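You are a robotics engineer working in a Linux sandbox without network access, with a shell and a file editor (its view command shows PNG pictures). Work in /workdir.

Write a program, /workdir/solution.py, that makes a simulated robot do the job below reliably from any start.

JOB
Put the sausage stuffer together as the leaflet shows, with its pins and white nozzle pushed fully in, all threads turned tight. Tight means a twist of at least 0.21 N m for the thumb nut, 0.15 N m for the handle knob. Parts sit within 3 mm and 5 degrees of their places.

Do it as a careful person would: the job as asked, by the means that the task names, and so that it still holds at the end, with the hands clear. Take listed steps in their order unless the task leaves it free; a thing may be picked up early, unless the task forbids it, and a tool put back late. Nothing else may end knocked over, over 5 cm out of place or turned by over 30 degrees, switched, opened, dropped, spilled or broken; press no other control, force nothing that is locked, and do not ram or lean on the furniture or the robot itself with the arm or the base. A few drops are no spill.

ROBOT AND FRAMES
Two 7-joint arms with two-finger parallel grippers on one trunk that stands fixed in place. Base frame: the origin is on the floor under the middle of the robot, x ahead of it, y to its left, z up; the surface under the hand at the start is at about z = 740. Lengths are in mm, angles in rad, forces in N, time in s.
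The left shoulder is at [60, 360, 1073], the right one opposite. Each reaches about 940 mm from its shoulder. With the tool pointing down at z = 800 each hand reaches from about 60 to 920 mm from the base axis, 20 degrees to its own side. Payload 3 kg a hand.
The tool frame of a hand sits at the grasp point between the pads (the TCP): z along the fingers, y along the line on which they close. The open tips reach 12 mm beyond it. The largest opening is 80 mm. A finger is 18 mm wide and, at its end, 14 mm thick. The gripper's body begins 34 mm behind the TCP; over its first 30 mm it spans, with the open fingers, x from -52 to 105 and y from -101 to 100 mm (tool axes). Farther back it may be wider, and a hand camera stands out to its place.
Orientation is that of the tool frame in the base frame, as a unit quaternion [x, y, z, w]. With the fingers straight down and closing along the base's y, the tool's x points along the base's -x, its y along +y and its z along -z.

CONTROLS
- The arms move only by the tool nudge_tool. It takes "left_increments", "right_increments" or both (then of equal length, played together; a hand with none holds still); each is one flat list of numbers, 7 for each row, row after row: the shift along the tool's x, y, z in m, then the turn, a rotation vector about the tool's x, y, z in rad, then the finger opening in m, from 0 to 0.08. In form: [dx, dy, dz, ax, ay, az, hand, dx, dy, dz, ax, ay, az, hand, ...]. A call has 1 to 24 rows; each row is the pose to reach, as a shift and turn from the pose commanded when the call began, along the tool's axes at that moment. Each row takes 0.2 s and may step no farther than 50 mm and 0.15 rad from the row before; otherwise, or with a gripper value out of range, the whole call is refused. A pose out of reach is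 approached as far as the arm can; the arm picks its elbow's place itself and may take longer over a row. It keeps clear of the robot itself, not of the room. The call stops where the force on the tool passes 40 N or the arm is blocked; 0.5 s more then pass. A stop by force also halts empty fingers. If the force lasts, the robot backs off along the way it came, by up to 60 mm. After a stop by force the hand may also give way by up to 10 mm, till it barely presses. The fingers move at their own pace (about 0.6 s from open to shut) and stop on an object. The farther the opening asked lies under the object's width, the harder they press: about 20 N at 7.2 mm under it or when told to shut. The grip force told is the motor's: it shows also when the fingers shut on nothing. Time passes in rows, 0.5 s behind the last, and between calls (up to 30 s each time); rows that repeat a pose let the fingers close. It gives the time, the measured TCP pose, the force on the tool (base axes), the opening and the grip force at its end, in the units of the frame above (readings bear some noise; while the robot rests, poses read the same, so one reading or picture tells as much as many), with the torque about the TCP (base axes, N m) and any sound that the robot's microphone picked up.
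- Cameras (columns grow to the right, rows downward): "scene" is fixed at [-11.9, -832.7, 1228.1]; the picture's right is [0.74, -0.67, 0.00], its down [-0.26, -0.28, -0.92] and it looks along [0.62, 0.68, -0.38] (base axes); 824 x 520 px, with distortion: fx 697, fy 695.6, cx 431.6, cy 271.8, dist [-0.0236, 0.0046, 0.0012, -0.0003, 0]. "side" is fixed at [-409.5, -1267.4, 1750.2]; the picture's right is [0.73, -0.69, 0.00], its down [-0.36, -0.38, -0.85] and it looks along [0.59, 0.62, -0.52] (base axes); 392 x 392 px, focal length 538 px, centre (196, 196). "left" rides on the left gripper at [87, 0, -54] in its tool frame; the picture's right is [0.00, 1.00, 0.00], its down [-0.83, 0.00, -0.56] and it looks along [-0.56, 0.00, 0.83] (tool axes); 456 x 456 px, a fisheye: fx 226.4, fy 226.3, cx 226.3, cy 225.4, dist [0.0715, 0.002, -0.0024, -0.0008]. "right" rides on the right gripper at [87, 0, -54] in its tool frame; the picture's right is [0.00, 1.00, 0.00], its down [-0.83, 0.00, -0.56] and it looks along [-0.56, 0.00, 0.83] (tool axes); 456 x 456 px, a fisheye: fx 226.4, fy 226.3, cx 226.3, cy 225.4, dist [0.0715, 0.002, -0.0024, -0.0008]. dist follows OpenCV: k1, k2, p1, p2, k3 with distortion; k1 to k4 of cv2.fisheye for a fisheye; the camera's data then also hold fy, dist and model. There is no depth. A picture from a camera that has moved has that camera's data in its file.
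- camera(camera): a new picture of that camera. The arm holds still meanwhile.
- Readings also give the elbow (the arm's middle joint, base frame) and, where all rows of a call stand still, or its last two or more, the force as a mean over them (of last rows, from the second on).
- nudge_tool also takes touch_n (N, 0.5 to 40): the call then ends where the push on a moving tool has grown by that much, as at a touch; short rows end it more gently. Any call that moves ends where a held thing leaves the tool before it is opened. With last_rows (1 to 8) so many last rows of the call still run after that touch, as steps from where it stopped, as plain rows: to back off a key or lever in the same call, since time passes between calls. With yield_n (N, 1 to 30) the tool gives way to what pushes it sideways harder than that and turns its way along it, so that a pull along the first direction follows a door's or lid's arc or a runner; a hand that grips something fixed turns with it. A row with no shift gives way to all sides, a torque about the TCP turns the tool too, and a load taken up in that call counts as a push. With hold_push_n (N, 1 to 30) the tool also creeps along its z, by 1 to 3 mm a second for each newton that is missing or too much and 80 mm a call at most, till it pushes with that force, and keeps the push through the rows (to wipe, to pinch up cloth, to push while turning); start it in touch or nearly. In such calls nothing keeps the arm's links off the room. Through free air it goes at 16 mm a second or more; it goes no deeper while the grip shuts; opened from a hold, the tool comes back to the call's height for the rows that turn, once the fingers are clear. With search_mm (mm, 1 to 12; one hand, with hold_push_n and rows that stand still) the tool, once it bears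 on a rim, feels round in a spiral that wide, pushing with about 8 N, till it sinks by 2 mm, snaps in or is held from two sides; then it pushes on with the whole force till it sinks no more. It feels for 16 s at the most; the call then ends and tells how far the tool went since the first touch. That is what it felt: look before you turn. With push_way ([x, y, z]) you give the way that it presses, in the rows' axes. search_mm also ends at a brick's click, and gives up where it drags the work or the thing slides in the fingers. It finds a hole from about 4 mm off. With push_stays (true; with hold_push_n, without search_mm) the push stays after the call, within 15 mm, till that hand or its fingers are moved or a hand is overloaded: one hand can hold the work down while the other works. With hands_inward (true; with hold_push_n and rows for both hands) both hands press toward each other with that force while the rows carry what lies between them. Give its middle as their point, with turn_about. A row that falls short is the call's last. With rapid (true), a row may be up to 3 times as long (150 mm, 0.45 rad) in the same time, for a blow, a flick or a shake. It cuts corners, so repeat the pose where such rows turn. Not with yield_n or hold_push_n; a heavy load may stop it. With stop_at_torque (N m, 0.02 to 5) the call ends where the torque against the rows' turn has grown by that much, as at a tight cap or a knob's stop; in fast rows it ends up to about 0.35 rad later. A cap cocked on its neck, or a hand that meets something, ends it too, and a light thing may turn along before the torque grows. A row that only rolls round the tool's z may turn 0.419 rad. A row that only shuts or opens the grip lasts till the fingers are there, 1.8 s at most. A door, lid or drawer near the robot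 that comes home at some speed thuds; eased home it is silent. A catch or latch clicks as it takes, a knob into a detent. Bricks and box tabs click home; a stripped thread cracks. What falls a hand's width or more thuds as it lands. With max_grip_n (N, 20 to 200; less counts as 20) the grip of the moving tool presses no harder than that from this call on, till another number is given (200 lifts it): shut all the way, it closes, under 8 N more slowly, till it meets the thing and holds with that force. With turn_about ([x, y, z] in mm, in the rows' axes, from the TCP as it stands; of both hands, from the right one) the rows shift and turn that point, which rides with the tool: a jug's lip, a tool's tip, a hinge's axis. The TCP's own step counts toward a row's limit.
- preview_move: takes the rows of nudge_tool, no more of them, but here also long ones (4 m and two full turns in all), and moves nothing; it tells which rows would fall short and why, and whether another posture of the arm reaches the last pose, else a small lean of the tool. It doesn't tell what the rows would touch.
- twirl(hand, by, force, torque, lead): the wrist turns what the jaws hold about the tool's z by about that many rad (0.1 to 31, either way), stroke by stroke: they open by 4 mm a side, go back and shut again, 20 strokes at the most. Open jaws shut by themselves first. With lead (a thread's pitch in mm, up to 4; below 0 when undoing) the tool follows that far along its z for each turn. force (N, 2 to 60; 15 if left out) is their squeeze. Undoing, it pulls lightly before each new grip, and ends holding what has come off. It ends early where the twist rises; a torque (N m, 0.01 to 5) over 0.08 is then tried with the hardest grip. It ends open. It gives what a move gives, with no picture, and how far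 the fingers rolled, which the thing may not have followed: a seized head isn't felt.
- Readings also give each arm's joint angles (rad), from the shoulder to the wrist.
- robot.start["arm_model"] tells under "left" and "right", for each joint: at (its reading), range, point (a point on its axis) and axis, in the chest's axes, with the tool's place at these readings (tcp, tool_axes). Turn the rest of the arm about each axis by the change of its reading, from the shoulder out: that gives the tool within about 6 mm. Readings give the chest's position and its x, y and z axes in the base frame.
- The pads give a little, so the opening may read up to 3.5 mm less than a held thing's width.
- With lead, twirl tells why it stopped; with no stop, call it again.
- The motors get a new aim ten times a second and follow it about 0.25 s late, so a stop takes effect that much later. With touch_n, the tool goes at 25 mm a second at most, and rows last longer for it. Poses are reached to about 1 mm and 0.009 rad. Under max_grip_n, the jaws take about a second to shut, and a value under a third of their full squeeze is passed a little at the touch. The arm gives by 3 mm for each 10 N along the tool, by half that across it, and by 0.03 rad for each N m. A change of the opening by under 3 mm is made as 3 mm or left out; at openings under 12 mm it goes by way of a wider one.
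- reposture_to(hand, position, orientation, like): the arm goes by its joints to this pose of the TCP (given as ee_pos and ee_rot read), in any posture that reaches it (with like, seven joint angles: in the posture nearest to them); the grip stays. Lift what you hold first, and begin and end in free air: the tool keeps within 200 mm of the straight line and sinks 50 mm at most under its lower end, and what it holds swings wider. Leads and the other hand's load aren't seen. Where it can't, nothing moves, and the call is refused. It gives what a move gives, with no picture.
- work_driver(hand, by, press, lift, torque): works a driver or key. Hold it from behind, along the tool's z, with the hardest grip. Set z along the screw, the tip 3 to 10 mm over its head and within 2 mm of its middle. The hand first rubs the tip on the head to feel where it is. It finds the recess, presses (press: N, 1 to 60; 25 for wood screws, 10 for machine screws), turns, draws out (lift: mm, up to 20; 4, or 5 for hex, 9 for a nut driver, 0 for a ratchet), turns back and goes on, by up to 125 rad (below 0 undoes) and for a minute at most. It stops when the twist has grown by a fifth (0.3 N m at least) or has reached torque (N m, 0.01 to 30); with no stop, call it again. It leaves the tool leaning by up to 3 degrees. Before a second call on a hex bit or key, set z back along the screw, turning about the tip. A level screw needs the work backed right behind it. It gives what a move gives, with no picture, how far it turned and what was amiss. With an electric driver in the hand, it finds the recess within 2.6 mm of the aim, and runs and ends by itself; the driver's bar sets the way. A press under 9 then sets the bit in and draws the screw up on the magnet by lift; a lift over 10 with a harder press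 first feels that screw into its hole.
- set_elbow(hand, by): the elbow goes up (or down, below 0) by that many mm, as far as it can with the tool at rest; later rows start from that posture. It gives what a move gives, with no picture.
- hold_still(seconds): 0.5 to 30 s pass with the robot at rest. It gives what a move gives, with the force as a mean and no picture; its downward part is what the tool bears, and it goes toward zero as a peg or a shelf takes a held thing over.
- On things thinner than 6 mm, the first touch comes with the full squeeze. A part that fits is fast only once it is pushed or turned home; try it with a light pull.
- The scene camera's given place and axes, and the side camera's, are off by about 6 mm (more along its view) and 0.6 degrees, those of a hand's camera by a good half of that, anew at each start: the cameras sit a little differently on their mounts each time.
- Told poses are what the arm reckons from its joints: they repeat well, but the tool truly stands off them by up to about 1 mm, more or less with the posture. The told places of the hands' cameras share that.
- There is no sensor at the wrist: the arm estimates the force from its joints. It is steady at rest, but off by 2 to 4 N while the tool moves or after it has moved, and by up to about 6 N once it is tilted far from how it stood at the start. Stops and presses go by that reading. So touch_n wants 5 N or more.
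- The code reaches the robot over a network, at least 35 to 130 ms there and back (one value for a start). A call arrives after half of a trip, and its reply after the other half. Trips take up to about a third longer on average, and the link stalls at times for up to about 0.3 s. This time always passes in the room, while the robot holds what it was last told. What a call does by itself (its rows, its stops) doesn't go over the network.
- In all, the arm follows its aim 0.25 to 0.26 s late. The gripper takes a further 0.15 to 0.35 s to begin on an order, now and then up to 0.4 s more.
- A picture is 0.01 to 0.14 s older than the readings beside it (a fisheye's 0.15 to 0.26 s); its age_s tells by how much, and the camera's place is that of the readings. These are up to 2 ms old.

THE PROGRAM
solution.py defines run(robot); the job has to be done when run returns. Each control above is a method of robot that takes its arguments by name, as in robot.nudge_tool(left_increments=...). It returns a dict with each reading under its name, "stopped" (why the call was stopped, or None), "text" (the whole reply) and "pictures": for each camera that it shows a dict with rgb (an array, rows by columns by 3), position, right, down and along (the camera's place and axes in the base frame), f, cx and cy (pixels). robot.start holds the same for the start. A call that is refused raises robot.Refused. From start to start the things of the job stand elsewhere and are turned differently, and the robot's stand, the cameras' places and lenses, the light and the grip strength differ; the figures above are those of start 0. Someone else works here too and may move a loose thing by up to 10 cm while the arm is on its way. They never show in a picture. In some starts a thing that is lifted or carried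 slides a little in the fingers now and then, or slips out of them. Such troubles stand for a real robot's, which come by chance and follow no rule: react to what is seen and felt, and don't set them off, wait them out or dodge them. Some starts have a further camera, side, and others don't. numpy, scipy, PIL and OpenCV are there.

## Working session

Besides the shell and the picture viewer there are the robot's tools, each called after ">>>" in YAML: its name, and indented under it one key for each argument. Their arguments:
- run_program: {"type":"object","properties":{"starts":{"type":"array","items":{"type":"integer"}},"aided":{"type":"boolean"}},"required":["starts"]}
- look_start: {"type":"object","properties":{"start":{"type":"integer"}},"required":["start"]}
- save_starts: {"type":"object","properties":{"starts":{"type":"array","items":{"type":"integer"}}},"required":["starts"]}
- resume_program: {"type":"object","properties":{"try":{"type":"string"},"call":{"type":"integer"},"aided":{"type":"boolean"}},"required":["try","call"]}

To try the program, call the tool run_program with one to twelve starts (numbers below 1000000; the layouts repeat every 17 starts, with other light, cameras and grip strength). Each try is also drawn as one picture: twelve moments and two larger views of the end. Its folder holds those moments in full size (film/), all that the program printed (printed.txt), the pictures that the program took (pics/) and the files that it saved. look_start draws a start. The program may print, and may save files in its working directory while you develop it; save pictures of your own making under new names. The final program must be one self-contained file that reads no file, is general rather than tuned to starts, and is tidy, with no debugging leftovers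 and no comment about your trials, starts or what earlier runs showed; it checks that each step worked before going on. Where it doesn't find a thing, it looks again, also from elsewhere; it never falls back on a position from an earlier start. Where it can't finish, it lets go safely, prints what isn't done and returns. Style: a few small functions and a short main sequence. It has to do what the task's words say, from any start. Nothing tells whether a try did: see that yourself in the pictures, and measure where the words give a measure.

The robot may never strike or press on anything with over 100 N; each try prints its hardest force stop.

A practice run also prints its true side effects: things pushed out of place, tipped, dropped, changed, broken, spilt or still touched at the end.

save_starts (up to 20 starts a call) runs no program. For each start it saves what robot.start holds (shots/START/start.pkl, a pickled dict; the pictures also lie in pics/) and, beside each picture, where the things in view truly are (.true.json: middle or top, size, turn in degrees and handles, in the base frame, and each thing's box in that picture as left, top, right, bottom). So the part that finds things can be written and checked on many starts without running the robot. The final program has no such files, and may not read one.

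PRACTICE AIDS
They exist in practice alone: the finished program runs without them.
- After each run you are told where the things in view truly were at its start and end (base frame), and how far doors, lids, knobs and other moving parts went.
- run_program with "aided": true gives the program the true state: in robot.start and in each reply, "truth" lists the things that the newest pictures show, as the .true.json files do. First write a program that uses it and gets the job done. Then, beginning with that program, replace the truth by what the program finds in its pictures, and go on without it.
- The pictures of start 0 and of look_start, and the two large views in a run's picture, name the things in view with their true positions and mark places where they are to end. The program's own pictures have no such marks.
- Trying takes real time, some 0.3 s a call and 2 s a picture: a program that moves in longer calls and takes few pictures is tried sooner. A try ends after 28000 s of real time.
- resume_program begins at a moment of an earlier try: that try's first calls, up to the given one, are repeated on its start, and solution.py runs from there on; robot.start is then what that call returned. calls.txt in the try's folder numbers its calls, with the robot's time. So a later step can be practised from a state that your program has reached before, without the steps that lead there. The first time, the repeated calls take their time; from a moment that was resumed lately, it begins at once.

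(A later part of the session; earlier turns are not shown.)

>>> run_program:
  starts: [17,18,19,20,21,22,23,24,25]
  aided: true

```text
start 17: the program ran to its end; ended at 111 s after 83 calls; force stops 0; side effects: none; picture: runs/037_start17/film.png
truly, at the start (base frame, mm): stuffer base middle [636.0, -150.0, 768.0], turned -90.0 degrees; column middle [728.0, 148.0, 834.0], turned -109.0 degrees; lock pin middle [516.0, -224.0, 748.0], turned -177.0 degrees; column middle [710.0, 96.0, 834.0], turned -109.0 degrees; lock pin middle [435.0, -8.0, 748.0], turned 150.0 degrees; stuffer barrel middle [634.0, -367.0, 797.0], turned 118.0 degrees; wide nozzle middle [646.0, 126.0, 770.0], turned -91.0 degrees; plunger middle [551.0, -572.0, 850.0], turned -177.0 degrees; barrel cover middle [476.0, -403.0, 754.0], turned -132.0 degrees; cross bar middle [583.0, 258.0, 746.0], turned 7.0 degrees; plunger handle middle [465.0, 115.0, 748.0], turned 150.0 degrees; narrow nozzle middle [692.0, 46.0, 827.0], turned -109.0 degrees; thumb nut middle [497.0, -21.0, 751.0], turned -103.0 degrees; thumb nut middle [759.0, -83.0, 751.0], turned -55.0 degrees; handle knob middle [473.0, -93.0, 752.0], turned 7.0 degrees; parts holder middle [676.0, 113.0, 767.0], turned -109.0 degrees
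truly, at the end (base frame, mm): stuffer base middle [636.0, -150.0, 768.0], turned -90.0 degrees; column middle [728.0, 148.0, 834.0], turned -109.0 degrees; lock pin middle [516.0, -224.0, 748.0], turned -177.0 degrees; column middle [710.0, 96.0, 834.0], turned -109.0 degrees; lock pin middle [435.0, -8.0, 748.0], turned 150.0 degrees; stuffer barrel middle [634.0, -367.0, 797.0], turned 118.0 degrees; wide nozzle middle [646.0, 126.0, 770.0], turned -91.0 degrees; plunger middle [551.0, -572.0, 850.0], turned -177.0 degrees; barrel cover middle [476.0, -403.0, 754.0], turned -132.0 degrees; cross bar middle [583.0, 258.0, 746.0], turned 7.0 degrees; plunger handle middle [465.0, 115.0, 748.0], turned 150.0 degrees; narrow nozzle middle [692.0, 46.0, 827.0], turned -109.0 degrees; thumb nut middle [497.0, -21.0, 751.0], turned -103.0 degrees; thumb nut middle [759.0, -83.0, 751.0], turned -55.0 degrees; handle knob middle [473.0, -93.0, 752.0], turned 7.0 degrees; parts holder middle [676.0, 113.0, 767.0], turned -109.0 degrees
{'name': 'leaflet', 'centre': [965.0, -132.0, 873.0], 'size': [420.0, 193.0, 265.0], 'yaw': -104.0, 'tilt': 0, 'foot_top_z': [740.0, 1005.0]}
   posture dev 52 miss 0.8 right [ 664. -192.  904.] elbow [ 276. -355. 1318.] model [ 262. -306. 1324.] q [-0.14  0.48  0.44  1.91 -0.27  0.81 -1.65] roll 59
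   posture dev 45 miss 0.6 right [ 633. -121.  929.] elbow [ 243. -295. 1336.] model [ 258. -337. 1332.] q [0.33 0.38 0.03 1.94 0.23 0.82 1.52] roll -141
   posture dev 79 miss 0.8 right [ 531. -130.  892.] elbow [ 182. -301. 1370.] model [ 143. -232. 1362.] q [ 0.49  0.17 -0.07  2.46 -0.7   0.28  1.25] roll -88
right 8 mount [3.5  1.58 6.04] [-0.18  0.18  0.08] (np.float64(0.6722457482785954), 10765) [ 639.41 -149.41  740.  ]
[-0.59 -0.59  0.    0.    0.   -0.19]
   posture dev 51 miss 4.2 left [ 594. -104.  886.] elbow [ 282.  233. 1276.] model [ 249.  194. 1282.] q [ 0.41  0.66  0.34  1.71 -0.33  0.66  0.2 ] roll 45
   posture dev 60 miss 1.9 left [ 640. -109.  896.] elbow [ 319.  225. 1219.] model [ 282.  180. 1232.] q [ 0.35  0.88  0.48  1.29 -0.42  1.07 -0.71] roll -7
   posture dev 52 miss 0.3 left [ 678. -120.  905.] elbow [ 334.  210. 1167.] model [ 304.  171. 1182.] q [ 0.36  1.06  0.58  0.96 -0.53  1.25 -1.62] roll -59
   posture dev 77 miss 0.5 left [ 532. -128.  892.] elbow [ 227.  204. 1306.] model [ 170.  153. 1301.] q [ 0.72  0.52  0.1   1.91 -0.55  0.48  1.05] roll 85
left 6 mount [ 2.22  0.57 -6.5 ] [ 0.2   0.47 -0.35] (np.float64(0.7189944208257757), 7400) [ 640.34 -150.38  740.  ]
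[0.38 0.34 0.   0.   0.   0.17]

start 18: the program ran to its end; ended at 101 s after 73 calls; force stops 0; side effects: none; picture: runs/037_start18/film.png
truly, at the start (base frame, mm): stuffer base middle [672.0, -140.0, 768.0], turned -88.0 degrees; column middle [717.0, 186.0, 834.0], turned -62.0 degrees; lock pin middle [783.0, -255.0, 748.0], turned -177.0 degrees; column middle [742.0, 137.0, 834.0], turned -62.0 degrees; lock pin middle [520.0, -208.0, 748.0], turned -161.0 degrees; stuffer barrel middle [785.0, -389.0, 797.0], turned 152.0 degrees; wide nozzle middle [677.0, 112.0, 770.0], turned -44.0 degrees; plunger middle [774.0, -552.0, 850.0], turned -82.0 degrees; barrel cover middle [625.0, -469.0, 754.0], turned -129.0 degrees; cross bar middle [580.0, 130.0, 746.0], turned -90.0 degrees; plunger handle middle [511.0, 185.0, 748.0], turned -112.0 degrees; narrow nozzle middle [767.0, 90.0, 827.0], turned -62.0 degrees; thumb nut middle [469.0, 60.0, 751.0], turned 55.0 degrees; thumb nut middle [550.0, -277.0, 751.0], turned 175.0 degrees; handle knob middle [483.0, -311.0, 752.0], turned 136.0 degrees; parts holder middle [707.0, 125.0, 767.0], turned -62.0 degrees
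truly, at the end (base frame, mm): stuffer base middle [672.0, -140.0, 768.0], turned -88.0 degrees; column middle [717.0, 186.0, 834.0], turned -62.0 degrees; lock pin middle [783.0, -255.0, 748.0], turned -177.0 degrees; column middle [742.0, 137.0, 834.0], turned -62.0 degrees; lock pin middle [520.0, -208.0, 748.0], turned -161.0 degrees; stuffer barrel middle [785.0, -389.0, 797.0], turned 152.0 degrees; wide nozzle middle [677.0, 112.0, 770.0], turned -44.0 degrees; plunger middle [774.0, -552.0, 850.0], turned -82.0 degrees; barrel cover middle [625.0, -469.0, 754.0], turned -129.0 degrees; cross bar middle [580.0, 130.0, 746.0], turned -90.0 degrees; plunger handle middle [511.0, 185.0, 748.0], turned -112.0 degrees; narrow nozzle middle [767.0, 90.0, 827.0], turned -62.0 degrees; thumb nut middle [469.0, 60.0, 751.0], turned 55.0 degrees; thumb nut middle [550.0, -277.0, 751.0], turned 175.0 degrees; handle knob middle [483.0, -311.0, 752.0], turned 136.0 degrees; parts holder middle [707.0, 125.0, 767.0], turned -62.0 degrees
{'name': 'leaflet', 'centre': [940.0, -73.0, 873.0], 'size': [420.0, 193.0, 265.0], 'yaw': -96.0, 'tilt': 0, 'foot_top_z': [740.0, 1005.0]}
   posture dev 18 miss 2.1 right [ 690. -135.  933.] elbow [ 338. -280. 1226.] model [ 331. -263. 1228.] q [ 0.23  0.83  0.18  1.13 -0.12  1.62  0.06] roll -45
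   posture dev 62 miss 0.7 right [ 699. -182.  904.] elbow [ 301. -357. 1293.] model [ 284. -297. 1303.] q [-0.14  0.59  0.48  1.74 -0.34  0.9  -1.62] roll 60
   posture dev 78 miss 0.6 right [ 567. -120.  890.] elbow [ 204. -291. 1358.] model [ 167. -223. 1350.] q [ 0.47  0.26 -0.05  2.33 -0.64  0.32  1.19] roll -87
right 8 mount [ 4.61 -0.84  0.24] [0.26 0.33 0.01] (np.float64(0.7259588623302742), 10559) [ 675.33 -138.84  740.  ]
[-1.05 -0.63  0.    0.    0.   -0.43]
   posture dev 12 miss 2.9 left [625. -96. 886.] elbow [ 271.  205. 1268.] model [ 264.  196. 1269.] q [ 0.61  0.68  0.08  1.62 -0.08  0.67  0.04] roll 45
   posture dev 26 miss 2.1 left [674. -99. 895.] elbow [ 315.  200. 1201.] model [ 299.  180. 1204.] q [ 0.5   0.92  0.23  1.13 -0.21  1.11 -0.82] roll -7
left 3 mount [ 0.01  5.6  -7.1 ] [-0.1   0.08 -0.26] (np.float64(0.7248215512458905), 3693) [ 675.64 -139.99  740.  ]
[ 0.11 -0.36  0.    0.    0.   -0.29]

start 19: the program ran to its end; ended at 114 s after 83 calls; force stops 0; side effects: none; picture: runs/037_start19/film.png
truly, at the start (base frame, mm): stuffer base middle [626.0, -168.0, 768.0], turned 125.0 degrees; column middle [715.0, 171.0, 834.0], turned -126.0 degrees; lock pin middle [436.0, -143.0, 748.0], turned 122.0 degrees; column middle [683.0, 126.0, 834.0], turned -126.0 degrees; lock pin middle [444.0, -287.0, 748.0], turned -96.0 degrees; stuffer barrel middle [468.0, -535.0, 797.0], turned 155.0 degrees; wide nozzle middle [631.0, 173.0, 770.0], turned -108.0 degrees; plunger middle [645.0, -419.0, 850.0], turned -77.0 degrees; barrel cover middle [430.0, -363.0, 754.0], turned -90.0 degrees; cross bar middle [454.0, 139.0, 746.0], turned -76.0 degrees; plunger handle middle [374.0, 102.0, 748.0], turned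 -99.0 degrees; narrow nozzle middle [652.0, 83.0, 827.0], turned -126.0 degrees; thumb nut middle [394.0, -16.0, 751.0], turned 4.0 degrees; thumb nut middle [376.0, -245.0, 751.0], turned 106.0 degrees; handle knob middle [631.0, -605.0, 752.0], turned 139.0 degrees; leaflet middle [892.0, -233.0, 873.0], turned -92.0 degrees
truly, at the end (base frame, mm): stuffer base middle [626.0, -168.0, 768.0], turned 125.0 degrees; column middle [715.0, 171.0, 834.0], turned -126.0 degrees; lock pin middle [436.0, -143.0, 748.0], turned 122.0 degrees; column middle [683.0, 126.0, 834.0], turned -126.0 degrees; lock pin middle [444.0, -287.0, 748.0], turned -96.0 degrees; stuffer barrel middle [468.0, -535.0, 797.0], turned 155.0 degrees; wide nozzle middle [631.0, 173.0, 770.0], turned -108.0 degrees; plunger middle [645.0, -419.0, 850.0], turned -77.0 degrees; barrel cover middle [430.0, -363.0, 754.0], turned -90.0 degrees; cross bar middle [454.0, 139.0, 746.0], turned -76.0 degrees; plunger handle middle [374.0, 102.0, 748.0], turned -99.0 degrees; narrow nozzle middle [652.0, 83.0, 827.0], turned -126.0 degrees; thumb nut middle [394.0, -16.0, 751.0], turned 4.0 degrees; thumb nut middle [376.0, -245.0, 751.0], turned 106.0 degrees; handle knob middle [631.0, -605.0, 752.0], turned 139.0 degrees; parts holder middle [656.0, 152.0, 767.0], turned -126.0 degrees
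{'name': 'leaflet', 'centre': [892.0, -233.0, 873.0], 'size': [420.0, 193.0, 265.0], 'yaw': -92.0, 'tilt': 0, 'foot_top_z': [740.0, 1005.0]}
   posture dev 49 miss 0.6 right [ 645. -213.  905.] elbow [ 259. -359. 1332.] model [ 247. -312. 1336.] q [-0.17  0.42  0.44  2.   -0.25  0.77 -1.66] roll 60
   posture dev 86 miss 0.7 right [ 514. -148.  891.] elbow [ 172. -312. 1376.] model [ 132. -237. 1367.] q [ 0.42  0.13 -0.02  2.52 -0.77  0.28  1.31] roll -88
right 8 mount [3.93 0.99 3.89] [ 0.07  0.1  -0.16] (np.float64(0.7542367301554721), 10409) [ 621.6  -170.08  740.  ]
[0.82 0.8  0.   0.   0.   0.32]
   posture dev 53 miss 3.0 left [ 576. -123.  885.] elbow [ 279.  227. 1275.] model [ 243.  188. 1282.] q [ 0.43  0.66  0.36  1.71 -0.35  0.67  0.21] roll 45
   posture dev 61 miss 1.0 left [ 624. -128.  896.] elbow [ 317.  218. 1216.] model [ 277.  173. 1230.] q [ 0.37  0.89  0.5   1.28 -0.43  1.09 -0.71] roll -7
   posture dev 54 miss 1.3 left [ 660. -143.  904.] elbow [ 329.  201. 1167.] model [ 296.  162. 1184.] q [ 0.39  1.06  0.59  0.97 -0.54  1.24 -1.61] roll -59
   posture dev 83 miss 1.1 left [ 514. -146.  891.] elbow [ 229.  203. 1304.] model [ 165.  150. 1301.] q [ 0.69  0.53  0.17  1.89 -0.58  0.5   1.08] roll 85
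left 6 mount [ 1.03 -1.14 -2.99] [-0.17  0.24 -0.01] (np.float64(0.7017750586332789), 7610) [ 623.67 -169.12  740.  ]
[ 0.42 -1.45  0.    0.    0.    0.43]

start 20: the program ran to its end; ended at 112 s after 77 calls; force stops 0; side effects: none; picture: runs/037_start20/film.png
truly, at the start (base frame, mm): stuffer base middle [679.0, -23.0, 768.0], turned -175.0 degrees; column middle [767.0, 331.0, 834.0], turned -86.0 degrees; lock pin middle [660.0, 144.0, 748.0], turned -111.0 degrees; column middle [770.0, 277.0, 834.0], turned -86.0 degrees; lock pin middle [508.0, -87.0, 748.0], turned -176.0 degrees; stuffer barrel middle [734.0, -260.0, 797.0], turned 140.0 degrees; wide nozzle middle [700.0, 279.0, 770.0], turned -68.0 degrees; plunger middle [633.0, -487.0, 850.0], turned -130.0 degrees; barrel cover middle [569.0, -200.0, 754.0], turned 64.0 degrees; cross bar middle [560.0, 303.0, 746.0], turned 105.0 degrees; plunger handle middle [462.0, 80.0, 748.0], turned -110.0 degrees; narrow nozzle middle [774.0, 224.0, 827.0], turned -86.0 degrees; thumb nut middle [418.0, -334.0, 751.0], turned -104.0 degrees; thumb nut middle [505.0, -312.0, 751.0], turned 120.0 degrees; handle knob middle [473.0, -255.0, 752.0], turned -11.0 degrees; parts holder middle [733.0, 279.0, 767.0], turned -86.0 degrees
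truly, at the end (base frame, mm): stuffer base middle [679.0, -23.0, 768.0], turned -175.0 degrees; column middle [767.0, 331.0, 834.0], turned -86.0 degrees; lock pin middle [660.0, 144.0, 748.0], turned -111.0 degrees; column middle [770.0, 277.0, 834.0], turned -86.0 degrees; lock pin middle [508.0, -87.0, 748.0], turned -176.0 degrees; stuffer barrel middle [734.0, -260.0, 797.0], turned 140.0 degrees; wide nozzle middle [700.0, 279.0, 770.0], turned -68.0 degrees; plunger middle [633.0, -487.0, 850.0], turned -130.0 degrees; barrel cover middle [569.0, -200.0, 754.0], turned 64.0 degrees; cross bar middle [560.0, 303.0, 746.0], turned 105.0 degrees; plunger handle middle [462.0, 80.0, 748.0], turned -110.0 degrees; narrow nozzle middle [774.0, 224.0, 827.0], turned -86.0 degrees; thumb nut middle [418.0, -334.0, 751.0], turned -104.0 degrees; thumb nut middle [505.0, -312.0, 751.0], turned 120.0 degrees; handle knob middle [473.0, -255.0, 752.0], turned -11.0 degrees; leaflet middle [928.0, -48.0, 873.0], turned -90.0 degrees
{'name': 'leaflet', 'centre': [928.0, -48.0, 873.0], 'size': [420.0, 193.0, 265.0], 'yaw': -90.0, 'tilt': 0, 'foot_top_z': [740.0, 1005.0]}
   posture dev 18 miss 2.0 right [623. -59. 886.] elbow [ 254. -275. 1322.] model [ 246. -259. 1322.] q [ 0.36  0.45  0.13  2.01 -0.12  0.51  0.08] roll -45
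   posture dev 56 miss 0.9 right [710. -65. 905.] elbow [ 324. -301. 1257.] model [ 301. -251. 1266.] q [ 0.09  0.74  0.43  1.49 -0.34  0.99 -1.63] roll 59
   posture dev 55 miss 1.2 right [569. -23. 890.] elbow [ 208. -242. 1339.] model [ 176. -198. 1333.] q [ 0.74  0.36 -0.16  2.18 -0.44  0.34  1.02] roll -86
right 6 mount [-2.83 -3.22  1.3 ] [-0.16 -0.13 -0.15] (np.float64(0.7191563678038819), 7694) [680.18 -27.8  740.  ]
[-0.76  0.88  0.    0.    0.    0.03]
   posture dev 46 miss 0.8 left [673.  16. 896.] elbow [ 309.  272. 1266.] model [ 286.  232. 1272.] q [ 0.23  0.7   0.34  1.55 -0.27  0.94 -0.76] roll -7
   posture dev 58 miss 0.9 left [711.   8. 904.] elbow [ 335.  276. 1227.] model [ 308.  226. 1239.] q [ 0.16  0.85  0.47  1.31 -0.4   1.08 -1.62] roll -59
   posture dev 57 miss 0.9 left [569. -23. 890.] elbow [ 215.  226. 1327.] model [ 179.  183. 1321.] q [ 0.75  0.42 -0.11  2.08 -0.44  0.38  1.01] roll 85
left 6 mount [-0.3  -3.42 -6.48] [-0.08 -0.24  0.12] (np.float64(0.6903154103604265), 7717) [678.39 -25.13 740.  ]
[ 0.79 -1.93  0.    0.    0.    0.05]

start 21: the program ran to its end; ended at 119 s after 89 calls; force stops 0; side effects: none; picture: runs/037_start21/film.png
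truly, at the start (base frame, mm): stuffer base middle [552.0, -14.0, 768.0], turned -171.0 degrees; column middle [686.0, 276.0, 834.0], turned -102.0 degrees; lock pin middle [431.0, 132.0, 748.0], turned -62.0 degrees; column middle [675.0, 222.0, 834.0], turned -102.0 degrees; lock pin middle [580.0, 116.0, 748.0], turned 85.0 degrees; stuffer barrel middle [575.0, -247.0, 797.0], turned 8.0 degrees; wide nozzle middle [608.0, 244.0, 770.0], turned -83.0 degrees; plunger middle [667.0, -421.0, 850.0], turned -65.0 degrees; barrel cover middle [430.0, -297.0, 754.0], turned 171.0 degrees; cross bar middle [521.0, 269.0, 746.0], turned 87.0 degrees; plunger handle middle [430.0, 225.0, 748.0], turned 43.0 degrees; narrow nozzle middle [664.0, 170.0, 827.0], turned -102.0 degrees; thumb nut middle [419.0, -196.0, 751.0], turned -114.0 degrees; thumb nut middle [359.0, -189.0, 751.0], turned -90.0 degrees; handle knob middle [579.0, -421.0, 752.0], turned 156.0 degrees; parts holder middle [639.0, 235.0, 767.0], turned -102.0 degrees
truly, at the end (base frame, mm): stuffer base middle [552.0, -14.0, 768.0], turned -171.0 degrees; column middle [686.0, 276.0, 834.0], turned -102.0 degrees; lock pin middle [431.0, 132.0, 748.0], turned -62.0 degrees; column middle [675.0, 222.0, 834.0], turned -102.0 degrees; lock pin middle [580.0, 116.0, 748.0], turned 85.0 degrees; stuffer barrel middle [575.0, -247.0, 797.0], turned 8.0 degrees; wide nozzle middle [608.0, 244.0, 770.0], turned -83.0 degrees; plunger middle [667.0, -421.0, 850.0], turned -65.0 degrees; barrel cover middle [430.0, -297.0, 754.0], turned 171.0 degrees; cross bar middle [521.0, 269.0, 746.0], turned 87.0 degrees; plunger handle middle [430.0, 225.0, 748.0], turned 43.0 degrees; narrow nozzle middle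 [664.0, 170.0, 827.0], turned -102.0 degrees; thumb nut middle [419.0, -196.0, 751.0], turned -114.0 degrees; thumb nut middle [359.0, -189.0, 751.0], turned -90.0 degrees; handle knob middle [579.0, -421.0, 752.0], turned 156.0 degrees; parts holder middle [639.0, 235.0, 767.0], turned -102.0 degrees
{'name': 'leaflet', 'centre': [857.0, -119.0, 873.0], 'size': [420.0, 193.0, 265.0], 'yaw': -98.0, 'tilt': 0, 'foot_top_z': [740.0, 1005.0]}
   posture dev 25 miss 3.0 right [568. -10. 931.] elbow [ 281. -236. 1280.] model [ 266. -216. 1282.] q [ 0.44  0.64  0.21  1.48 -0.11  1.47  0.07] roll -45
   posture dev 54 miss 0.4 right [586. -52. 904.] elbow [ 257. -305. 1328.] model [ 230. -259. 1333.] q [ 0.09  0.44  0.47  1.98 -0.28  0.78 -1.64] roll 60
   posture dev 86 miss 0.7 right [442. -28. 891.] elbow [ 158. -283. 1375.] model [  98. -222. 1367.] q [ 0.66  0.14  0.02  2.5  -0.76  0.28  1.3 ] roll -88
right 8 mount [ 0.65 -0.11  1.29] [ 0.05 -0.28  0.19] (np.float64(0.7400485330951646), 10472) [551.12 -17.45 740.  ]
[ 1.41 -0.73  0.    0.    0.   -0.16]
   posture dev 5 miss 2.6 right [ 589. -440. 1102.] elbow [ 121. -374. 1393.] model [ 122. -369. 1394.] q [ 0.12 -0.07 -0.27  2.06 -0.02  1.14 -0.14] roll -36
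   posture dev 58 miss 1.1 left [550.  25. 897.] elbow [ 250.  300. 1332.] model [ 218.  253. 1338.] q [ 0.1   0.42  0.52  2.04 -0.3   0.75 -0.73] roll -8
   posture dev 82 miss 0.5 left [588.  15. 904.] elbow [ 281.  312. 1308.] model [ 237.  245. 1322.] q [-0.01  0.55  0.64  1.88 -0.43  0.85 -1.55] roll -59
   posture dev 47 miss 0.7 left [571. -32. 872.] elbow [ 314.  225. 1228.] model [ 285.  188. 1235.] q [ 0.38  0.84  0.38  1.34 -0.26  1.46  0.14] roll 45
   posture dev 92 miss 0.9 left [444.  -4. 892.] elbow [ 170.  274. 1368.] model [ 104.  211. 1361.] q [ 0.57  0.19  0.16  2.43 -0.77  0.31  1.3 ] roll 87
left 8 mount [ 3.64  4.   -3.5 ] [-0.01 -0.08  0.42] (np.float64(0.7415028924865684), 10198) [553.51 -15.8  740.  ]
[-1.21 -1.99  0.    0.    0.   -0.11]

start 22: the program ran to its end; ended at 101 s after 71 calls; force stops 0; side effects: none; picture: runs/037_start22/film.png
truly, at the start (base frame, mm): stuffer base middle [739.0, -25.0, 768.0], turned -96.0 degrees; column middle [752.0, 324.0, 834.0], turned -73.0 degrees; lock pin middle [619.0, -256.0, 748.0], turned 59.0 degrees; column middle [769.0, 272.0, 834.0], turned -73.0 degrees; lock pin middle [589.0, 370.0, 748.0], turned -88.0 degrees; stuffer barrel middle [751.0, -321.0, 797.0], turned 15.0 degrees; wide nozzle middle [700.0, 258.0, 770.0], turned -54.0 degrees; plunger middle [883.0, -371.0, 850.0], turned -69.0 degrees; barrel cover middle [613.0, -517.0, 754.0], turned -8.0 degrees; cross bar middle [873.0, 230.0, 746.0], turned -91.0 degrees; plunger handle middle [590.0, 71.0, 748.0], turned 114.0 degrees; narrow nozzle middle [784.0, 221.0, 827.0], turned -73.0 degrees; thumb nut middle [556.0, -60.0, 751.0], turned -6.0 degrees; thumb nut middle [556.0, -195.0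, 751.0], turned -147.0 degrees; handle knob middle [539.0, -398.0, 752.0], turned -82.0 degrees; parts holder middle [731.0, 266.0, 767.0], turned -73.0 degrees
truly, at the end (base frame, mm): stuffer base middle [739.0, -25.0, 768.0], turned -96.0 degrees; column middle [752.0, 324.0, 834.0], turned -73.0 degrees; lock pin middle [619.0, -256.0, 748.0], turned 59.0 degrees; column middle [769.0, 272.0, 834.0], turned -73.0 degrees; lock pin middle [589.0, 370.0, 748.0], turned -88.0 degrees; stuffer barrel middle [751.0, -321.0, 797.0], turned 15.0 degrees; wide nozzle middle [700.0, 258.0, 770.0], turned -54.0 degrees; plunger middle [883.0, -371.0, 850.0], turned -69.0 degrees; barrel cover middle [613.0, -517.0, 754.0], turned -8.0 degrees; cross bar middle [873.0, 230.0, 746.0], turned -91.0 degrees; plunger handle middle [590.0, 71.0, 748.0], turned 114.0 degrees; narrow nozzle middle [784.0, 221.0, 827.0], turned -73.0 degrees; thumb nut middle [556.0, -60.0, 751.0], turned -6.0 degrees; thumb nut middle [556.0, -195.0, 751.0], turned -147.0 degrees; handle knob middle [539.0, -398.0, 752.0], turned -82.0 degrees; parts holder middle [731.0, 266.0, 767.0], turned -73.0 degrees
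{'name': 'leaflet', 'centre': [1006.0, 52.0, 873.0], 'size': [420.0, 193.0, 265.0], 'yaw': -90.0, 'tilt': 0, 'foot_top_z': [740.0, 1005.0]}
   posture dev 46 miss 0.6 right [733. -67. 897.] elbow [ 334. -290. 1237.] model [ 316. -248. 1243.] q [ 0.15  0.81  0.36  1.37 -0.3   1.02 -0.76] roll 8
   posture dev 48 miss 0.4 right [771. -64. 904.] elbow [ 357. -288. 1189.] model [ 338. -245. 1200.] q [ 0.12  0.98  0.47  1.07 -0.42  1.19 -1.64] roll 59
   posture dev 59 miss 0.6 right [633. -17. 891.] elbow [ 246. -240. 1313.] model [ 214. -191. 1307.] q [ 0.59  0.49 -0.04  1.96 -0.44  0.44  1.  ] roll -85
right 6 mount [ 0.73  2.93 -4.87] [-0.12  0.09  0.47] (np.float64(0.7274288775996363), 7585) [743.65 -25.78 740.  ]
[ 0.29  0.71  0.    0.    0.   -0.1 ]
   posture dev 33 miss 2.6 left [685.   9. 887.] elbow [ 300.  263. 1273.] model [ 284.  235. 1276.] q [ 0.31  0.66  0.23  1.67 -0.21  0.67  0.12] roll 45
   posture dev 60 miss 1.4 left [634. -26. 890.] elbow [ 253.  225. 1299.] model [ 218.  177. 1294.] q [ 0.62  0.55 -0.02  1.86 -0.43  0.47  0.97] roll 85
left 4 mount [-0.11  0.94  5.98] [-0.19  0.19 -0.11] (np.float64(0.6684079132871683), 5274) [742.45 -26.31 740.  ]
[ 0.94 -0.43  0.    0.    0.    0.16]

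start 23: the program ran to its end; ended at 101 s after 71 calls; force stops 0; side effects: none; picture: runs/037_start23/film.png
truly, at the start (base frame, mm): stuffer base middle [709.0, -76.0, 768.0], turned -86.0 degrees; column middle [828.0, 232.0, 834.0], turned -93.0 degrees; lock pin middle [565.0, -221.0, 748.0], turned 70.0 degrees; column middle [825.0, 178.0, 834.0], turned -93.0 degrees; lock pin middle [853.0, -191.0, 748.0], turned -97.0 degrees; stuffer barrel middle [819.0, -367.0, 797.0], turned -77.0 degrees; wide nozzle middle [756.0, 189.0, 770.0], turned -75.0 degrees; plunger middle [508.0, -426.0, 850.0], turned 13.0 degrees; barrel cover middle [684.0, -336.0, 754.0], turned 177.0 degrees; cross bar middle [635.0, 224.0, 746.0], turned -83.0 degrees; plunger handle middle [540.0, 177.0, 748.0], turned -33.0 degrees; narrow nozzle middle [823.0, 125.0, 827.0], turned -93.0 degrees; thumb nut middle [545.0, -31.0, 751.0], turned -103.0 degrees; thumb nut middle [654.0, -244.0, 751.0], turned -101.0 degrees; handle knob middle [849.0, -458.0, 752.0], turned -121.0 degrees
truly, at the end (base frame, mm): stuffer base middle [709.0, -76.0, 768.0], turned -86.0 degrees; column middle [828.0, 232.0, 834.0], turned -93.0 degrees; lock pin middle [565.0, -221.0, 748.0], turned 70.0 degrees; column middle [825.0, 178.0, 834.0], turned -93.0 degrees; lock pin middle [853.0, -191.0, 748.0], turned -97.0 degrees; stuffer barrel middle [819.0, -367.0, 797.0], turned -77.0 degrees; wide nozzle middle [756.0, 189.0, 770.0], turned -75.0 degrees; plunger middle [508.0, -426.0, 850.0], turned 13.0 degrees; barrel cover middle [684.0, -336.0, 754.0], turned 177.0 degrees; cross bar middle [635.0, 224.0, 746.0], turned -83.0 degrees; plunger handle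 middle [540.0, 177.0, 748.0], turned -33.0 degrees; narrow nozzle middle [823.0, 125.0, 827.0], turned -93.0 degrees; thumb nut middle [545.0, -31.0, 751.0], turned -103.0 degrees; thumb nut middle [654.0, -244.0, 751.0], turned -101.0 degrees; handle knob middle [849.0, -458.0, 752.0], turned -121.0 degrees; parts holder middle [788.0, 185.0, 767.0], turned -93.0 degrees
{'name': 'leaflet', 'centre': [1028.0, -200.0, 873.0], 'size': [420.0, 193.0, 265.0], 'yaw': -95.0, 'tilt': 0, 'foot_top_z': [740.0, 1005.0]}
   posture dev 60 miss 0.7 right [ 739. -115.  904.] elbow [ 334. -322. 1247.] model [ 313. -267. 1258.] q [ 0.01  0.77  0.45  1.43 -0.37  1.02 -1.61] roll 59
   posture dev 55 miss 1.4 right [603. -62. 891.] elbow [ 223. -253. 1335.] model [ 194. -207. 1329.] q [ 0.64  0.38 -0.14  2.15 -0.43  0.35  1.02] roll -86
right 6 mount [-0.09 -1.95  2.55] [-0.28 -0.2   0.05] (np.float64(0.7540014108374478), 7905) [712.16 -75.94 740.  ]
[ 0.16 -0.84  0.    0.    0.   -0.4 ]
   posture dev 36 miss 3.5 left [661. -41. 889.] elbow [ 294.  246. 1270.] model [ 275.  216. 1273.] q [ 0.38  0.67  0.24  1.64 -0.23  0.68  0.14] roll 45
   posture dev 62 miss 1.6 left [602. -68. 892.] elbow [ 244.  214. 1300.] model [ 203.  167. 1295.] q [ 0.67  0.55  0.02  1.86 -0.45  0.49  0.98] roll 85
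left 4 mount [1.21 1.95 0.23] [ 0.08  0.2  -0.12] (np.float64(0.7521787767788749), 5031) [712.67 -73.95 740.  ]
[-1.79 -0.19  0.    0.    0.   -0.03]

start 24: the program ran to its end; ended at 86 s after 67 calls; force stops 0; side effects: none; picture: runs/037_start24/film.png
truly, at the start (base frame, mm): stuffer base middle [740.0, -74.0, 768.0], turned 106.0 degrees; column middle [784.0, 253.0, 834.0], turned -102.0 degrees; lock pin middle [578.0, -41.0, 748.0], turned -101.0 degrees; column middle [773.0, 200.0, 834.0], turned -102.0 degrees; lock pin middle [478.0, 44.0, 748.0], turned -176.0 degrees; stuffer barrel middle [624.0, -341.0, 797.0], turned -18.0 degrees; wide nozzle middle [706.0, 221.0, 770.0], turned -83.0 degrees; plunger middle [800.0, -375.0, 850.0], turned 97.0 degrees; barrel cover middle [589.0, -487.0, 754.0], turned -77.0 degrees; cross bar middle [578.0, 242.0, 746.0], turned 87.0 degrees; plunger handle middle [486.0, 279.0, 748.0], turned 10.0 degrees; narrow nozzle middle [762.0, 148.0, 827.0], turned -102.0 degrees; thumb nut middle [814.0, -248.0, 751.0], turned 81.0 degrees; thumb nut middle [600.0, -229.0, 751.0], turned 104.0 degrees; handle knob middle [489.0, -159.0, 752.0], turned -158.0 degrees; parts holder middle [737.0, 212.0, 767.0], turned -102.0 degrees
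truly, at the end (base frame, mm): stuffer base middle [740.0, -74.0, 768.0], turned 106.0 degrees; column middle [784.0, 253.0, 834.0], turned -102.0 degrees; lock pin middle [578.0, -41.0, 748.0], turned -101.0 degrees; column middle [773.0, 200.0, 834.0], turned -102.0 degrees; lock pin middle [478.0, 44.0, 748.0], turned -176.0 degrees; stuffer barrel middle [624.0, -341.0, 797.0], turned -18.0 degrees; wide nozzle middle [706.0, 221.0, 770.0], turned -83.0 degrees; plunger middle [800.0, -375.0, 850.0], turned 97.0 degrees; barrel cover middle [589.0, -487.0, 754.0], turned -77.0 degrees; cross bar middle [578.0, 242.0, 746.0], turned 87.0 degrees; plunger handle middle [486.0, 279.0, 748.0], turned 10.0 degrees; narrow nozzle middle [762.0, 148.0, 827.0], turned -102.0 degrees; thumb nut middle [814.0, -248.0, 751.0], turned 81.0 degrees; thumb nut middle [600.0, -229.0, 751.0], turned 104.0 degrees; handle knob middle [489.0, -159.0, 752.0], turned -158.0 degrees; parts holder middle [737.0, 212.0, 767.0], turned -102.0 degrees
{'name': 'leaflet', 'centre': [1001.0, -36.0, 873.0], 'size': [420.0, 193.0, 265.0], 'yaw': -84.0, 'tilt': 0, 'foot_top_z': [740.0, 1005.0]}
   posture dev 27 miss 2.0 right [ 676. -102.  887.] elbow [ 280. -297. 1306.] model [ 270. -272. 1308.] q [ 0.21  0.53  0.2   1.9  -0.18  0.56  0.11] roll -45
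   posture dev 46 miss 0.4 right [ 724. -115.  896.] elbow [ 322. -312. 1262.] model [ 306. -269. 1268.] q [ 0.07  0.71  0.35  1.53 -0.28  0.95 -0.76] roll 8
   posture dev 58 miss 0.6 right [ 762. -115.  904.] elbow [ 347. -320. 1224.] model [ 328. -266. 1236.] q [ 0.01  0.86  0.48  1.29 -0.4   1.09 -1.61] roll 58
   posture dev 56 miss 0.9 right [627. -62. 891.] elbow [ 236. -252. 1326.] model [ 208. -204. 1320.] q [ 0.6   0.43 -0.11  2.07 -0.43  0.38  1.  ] roll -85
right 6 mount [-4.32 -3.75  3.7 ] [-0.01  0.17 -0.04] (np.float64(0.732472957489111), 7718) [736.7  -76.44 740.  ]
[-1.43 -0.16  0.    0.    0.   -0.4 ]
   posture dev 58 miss 0.8 left [626. -71. 891.] elbow [ 254.  208. 1287.] model [ 217.  164. 1282.] q [ 0.66  0.6   0.01  1.77 -0.42  0.52  0.96] roll 85
left 3 mount [ 0.49  1.44 -4.05] [ 0.02  0.11 -0.11] (np.float64(0.7163051638925991), 3816) [735.61 -75.71 740.  ]
[-0.43  0.69  0.    0.    0.   -0.35]

start 25: the program ran to its end; ended at 85 s after 61 calls; force stops 0; side effects: none; picture: runs/037_start25/film.png
truly, at the start (base frame, mm): stuffer base middle [775.0, -161.0, 768.0], turned -88.0 degrees; column middle [743.0, 235.0, 834.0], turned -92.0 degrees; lock pin middle [573.0, -231.0, 748.0], turned -10.0 degrees; column middle [741.0, 180.0, 834.0], turned -92.0 degrees; lock pin middle [491.0, 8.0, 748.0], turned -50.0 degrees; stuffer barrel middle [799.0, -351.0, 797.0], turned -91.0 degrees; wide nozzle middle [672.0, 190.0, 770.0], turned -73.0 degrees; plunger middle [534.0, -87.0, 850.0], turned -106.0 degrees; barrel cover middle [710.0, -547.0, 754.0], turned -5.0 degrees; cross bar middle [567.0, 141.0, 746.0], turned 91.0 degrees; plunger handle middle [509.0, 177.0, 748.0], turned -78.0 degrees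; narrow nozzle middle [740.0, 127.0, 827.0], turned -92.0 degrees; thumb nut middle [611.0, -403.0, 751.0], turned -51.0 degrees; thumb nut middle [644.0, -24.0, 751.0], turned -119.0 degrees; handle knob middle [825.0, -443.0, 752.0], turned 176.0 degrees; parts holder middle [704.0, 186.0, 767.0], turned -92.0 degrees
truly, at the end (base frame, mm): stuffer base middle [775.0, -161.0, 768.0], turned -88.0 degrees; column middle [743.0, 235.0, 834.0], turned -92.0 degrees; lock pin middle [573.0, -231.0, 748.0], turned -10.0 degrees; column middle [741.0, 180.0, 834.0], turned -92.0 degrees; lock pin middle [491.0, 8.0, 748.0], turned -50.0 degrees; stuffer barrel middle [799.0, -351.0, 797.0], turned -91.0 degrees; wide nozzle middle [672.0, 190.0, 770.0], turned -73.0 degrees; plunger middle [534.0, -87.0, 850.0], turned -106.0 degrees; barrel cover middle [710.0, -547.0, 754.0], turned -5.0 degrees; cross bar middle [567.0, 141.0, 746.0], turned 91.0 degrees; plunger handle middle [509.0, 177.0, 748.0], turned -78.0 degrees; narrow nozzle middle [740.0, 127.0, 827.0], turned -92.0 degrees; thumb nut middle [611.0, -403.0, 751.0], turned -51.0 degrees; thumb nut middle [644.0, -24.0, 751.0], turned -119.0 degrees; handle knob middle [825.0, -443.0, 752.0], turned 176.0 degrees; leaflet middle [1001.0, -50.0, 873.0], turned -94.0 degrees
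{'name': 'leaflet', 'centre': [1001.0, -50.0, 873.0], 'size': [420.0, 193.0, 265.0], 'yaw': -94.0, 'tilt': 0, 'foot_top_z': [740.0, 1005.0]}
   posture dev 51 miss 0.2 right [ 799. -204.  904.] elbow [ 356. -348. 1211.] model [ 345. -299. 1221.] q [-0.08  0.9   0.44  1.21 -0.38  1.12 -1.65] roll 59
right 5 mount [ 1.51  1.55 -8.3 ] [ 0.13 -0.07  0.08] (np.float64(0.7827359089212211), 6463) [ 777.67 -161.89  740.  ]
[ 0.98 -1.36  0.    0.    0.    0.35]
   posture dev 19 miss 2.1 left [ 727. -121.  888.] elbow [ 327.  190. 1155.] model [ 315.  175. 1159.] q [ 0.51  1.07  0.22  0.93 -0.23  0.99  0.09] roll 45
left 2 mount [ 4.51 -1.97 -8.74] [-0.21  0.13 -0.18] (np.float64(0.7387156696295618), 2350) [ 778.34 -161.81  740.  ]
[ 0.92 -0.69  0.    0.    0.    0.28]
```

```bash
cd /workdir; ls; wc -l src/*.py *.py
```

```text
D4.pkl
D5.pkl
Dh.pkl
base4.pkl
base5.pkl
d1.py
d2.py
d3.py
dev.py
dims.py
exp.py
feas.py
geo0.py
layouts.py
lib0.py
pics
pr.sh
runs
sfm.py
shots
solution.py
src
start0
t1.py
t2.py
t3.py
t4.py
t5.py
tools.py
v
vis.py
  230 src/a_shapes.py
  104 src/b_arm.py
  122 src/c_vision.py
   67 src/d_bench.py
   62 src/e_grips.py
   20 d1.py
   31 d2.py
   21 d3.py
   23 dev.py
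   60 dims.py
  171 exp.py
   23 feas.py
   27 geo0.py
   23 layouts.py
   35 lib0.py
   44 sfm.py
   22 solution.py
   18 t1.py
   21 t2.py
   10 t3.py
   18 t4.py
   18 t5.py
   16 tools.py
  152 vis.py
 1338 total
```

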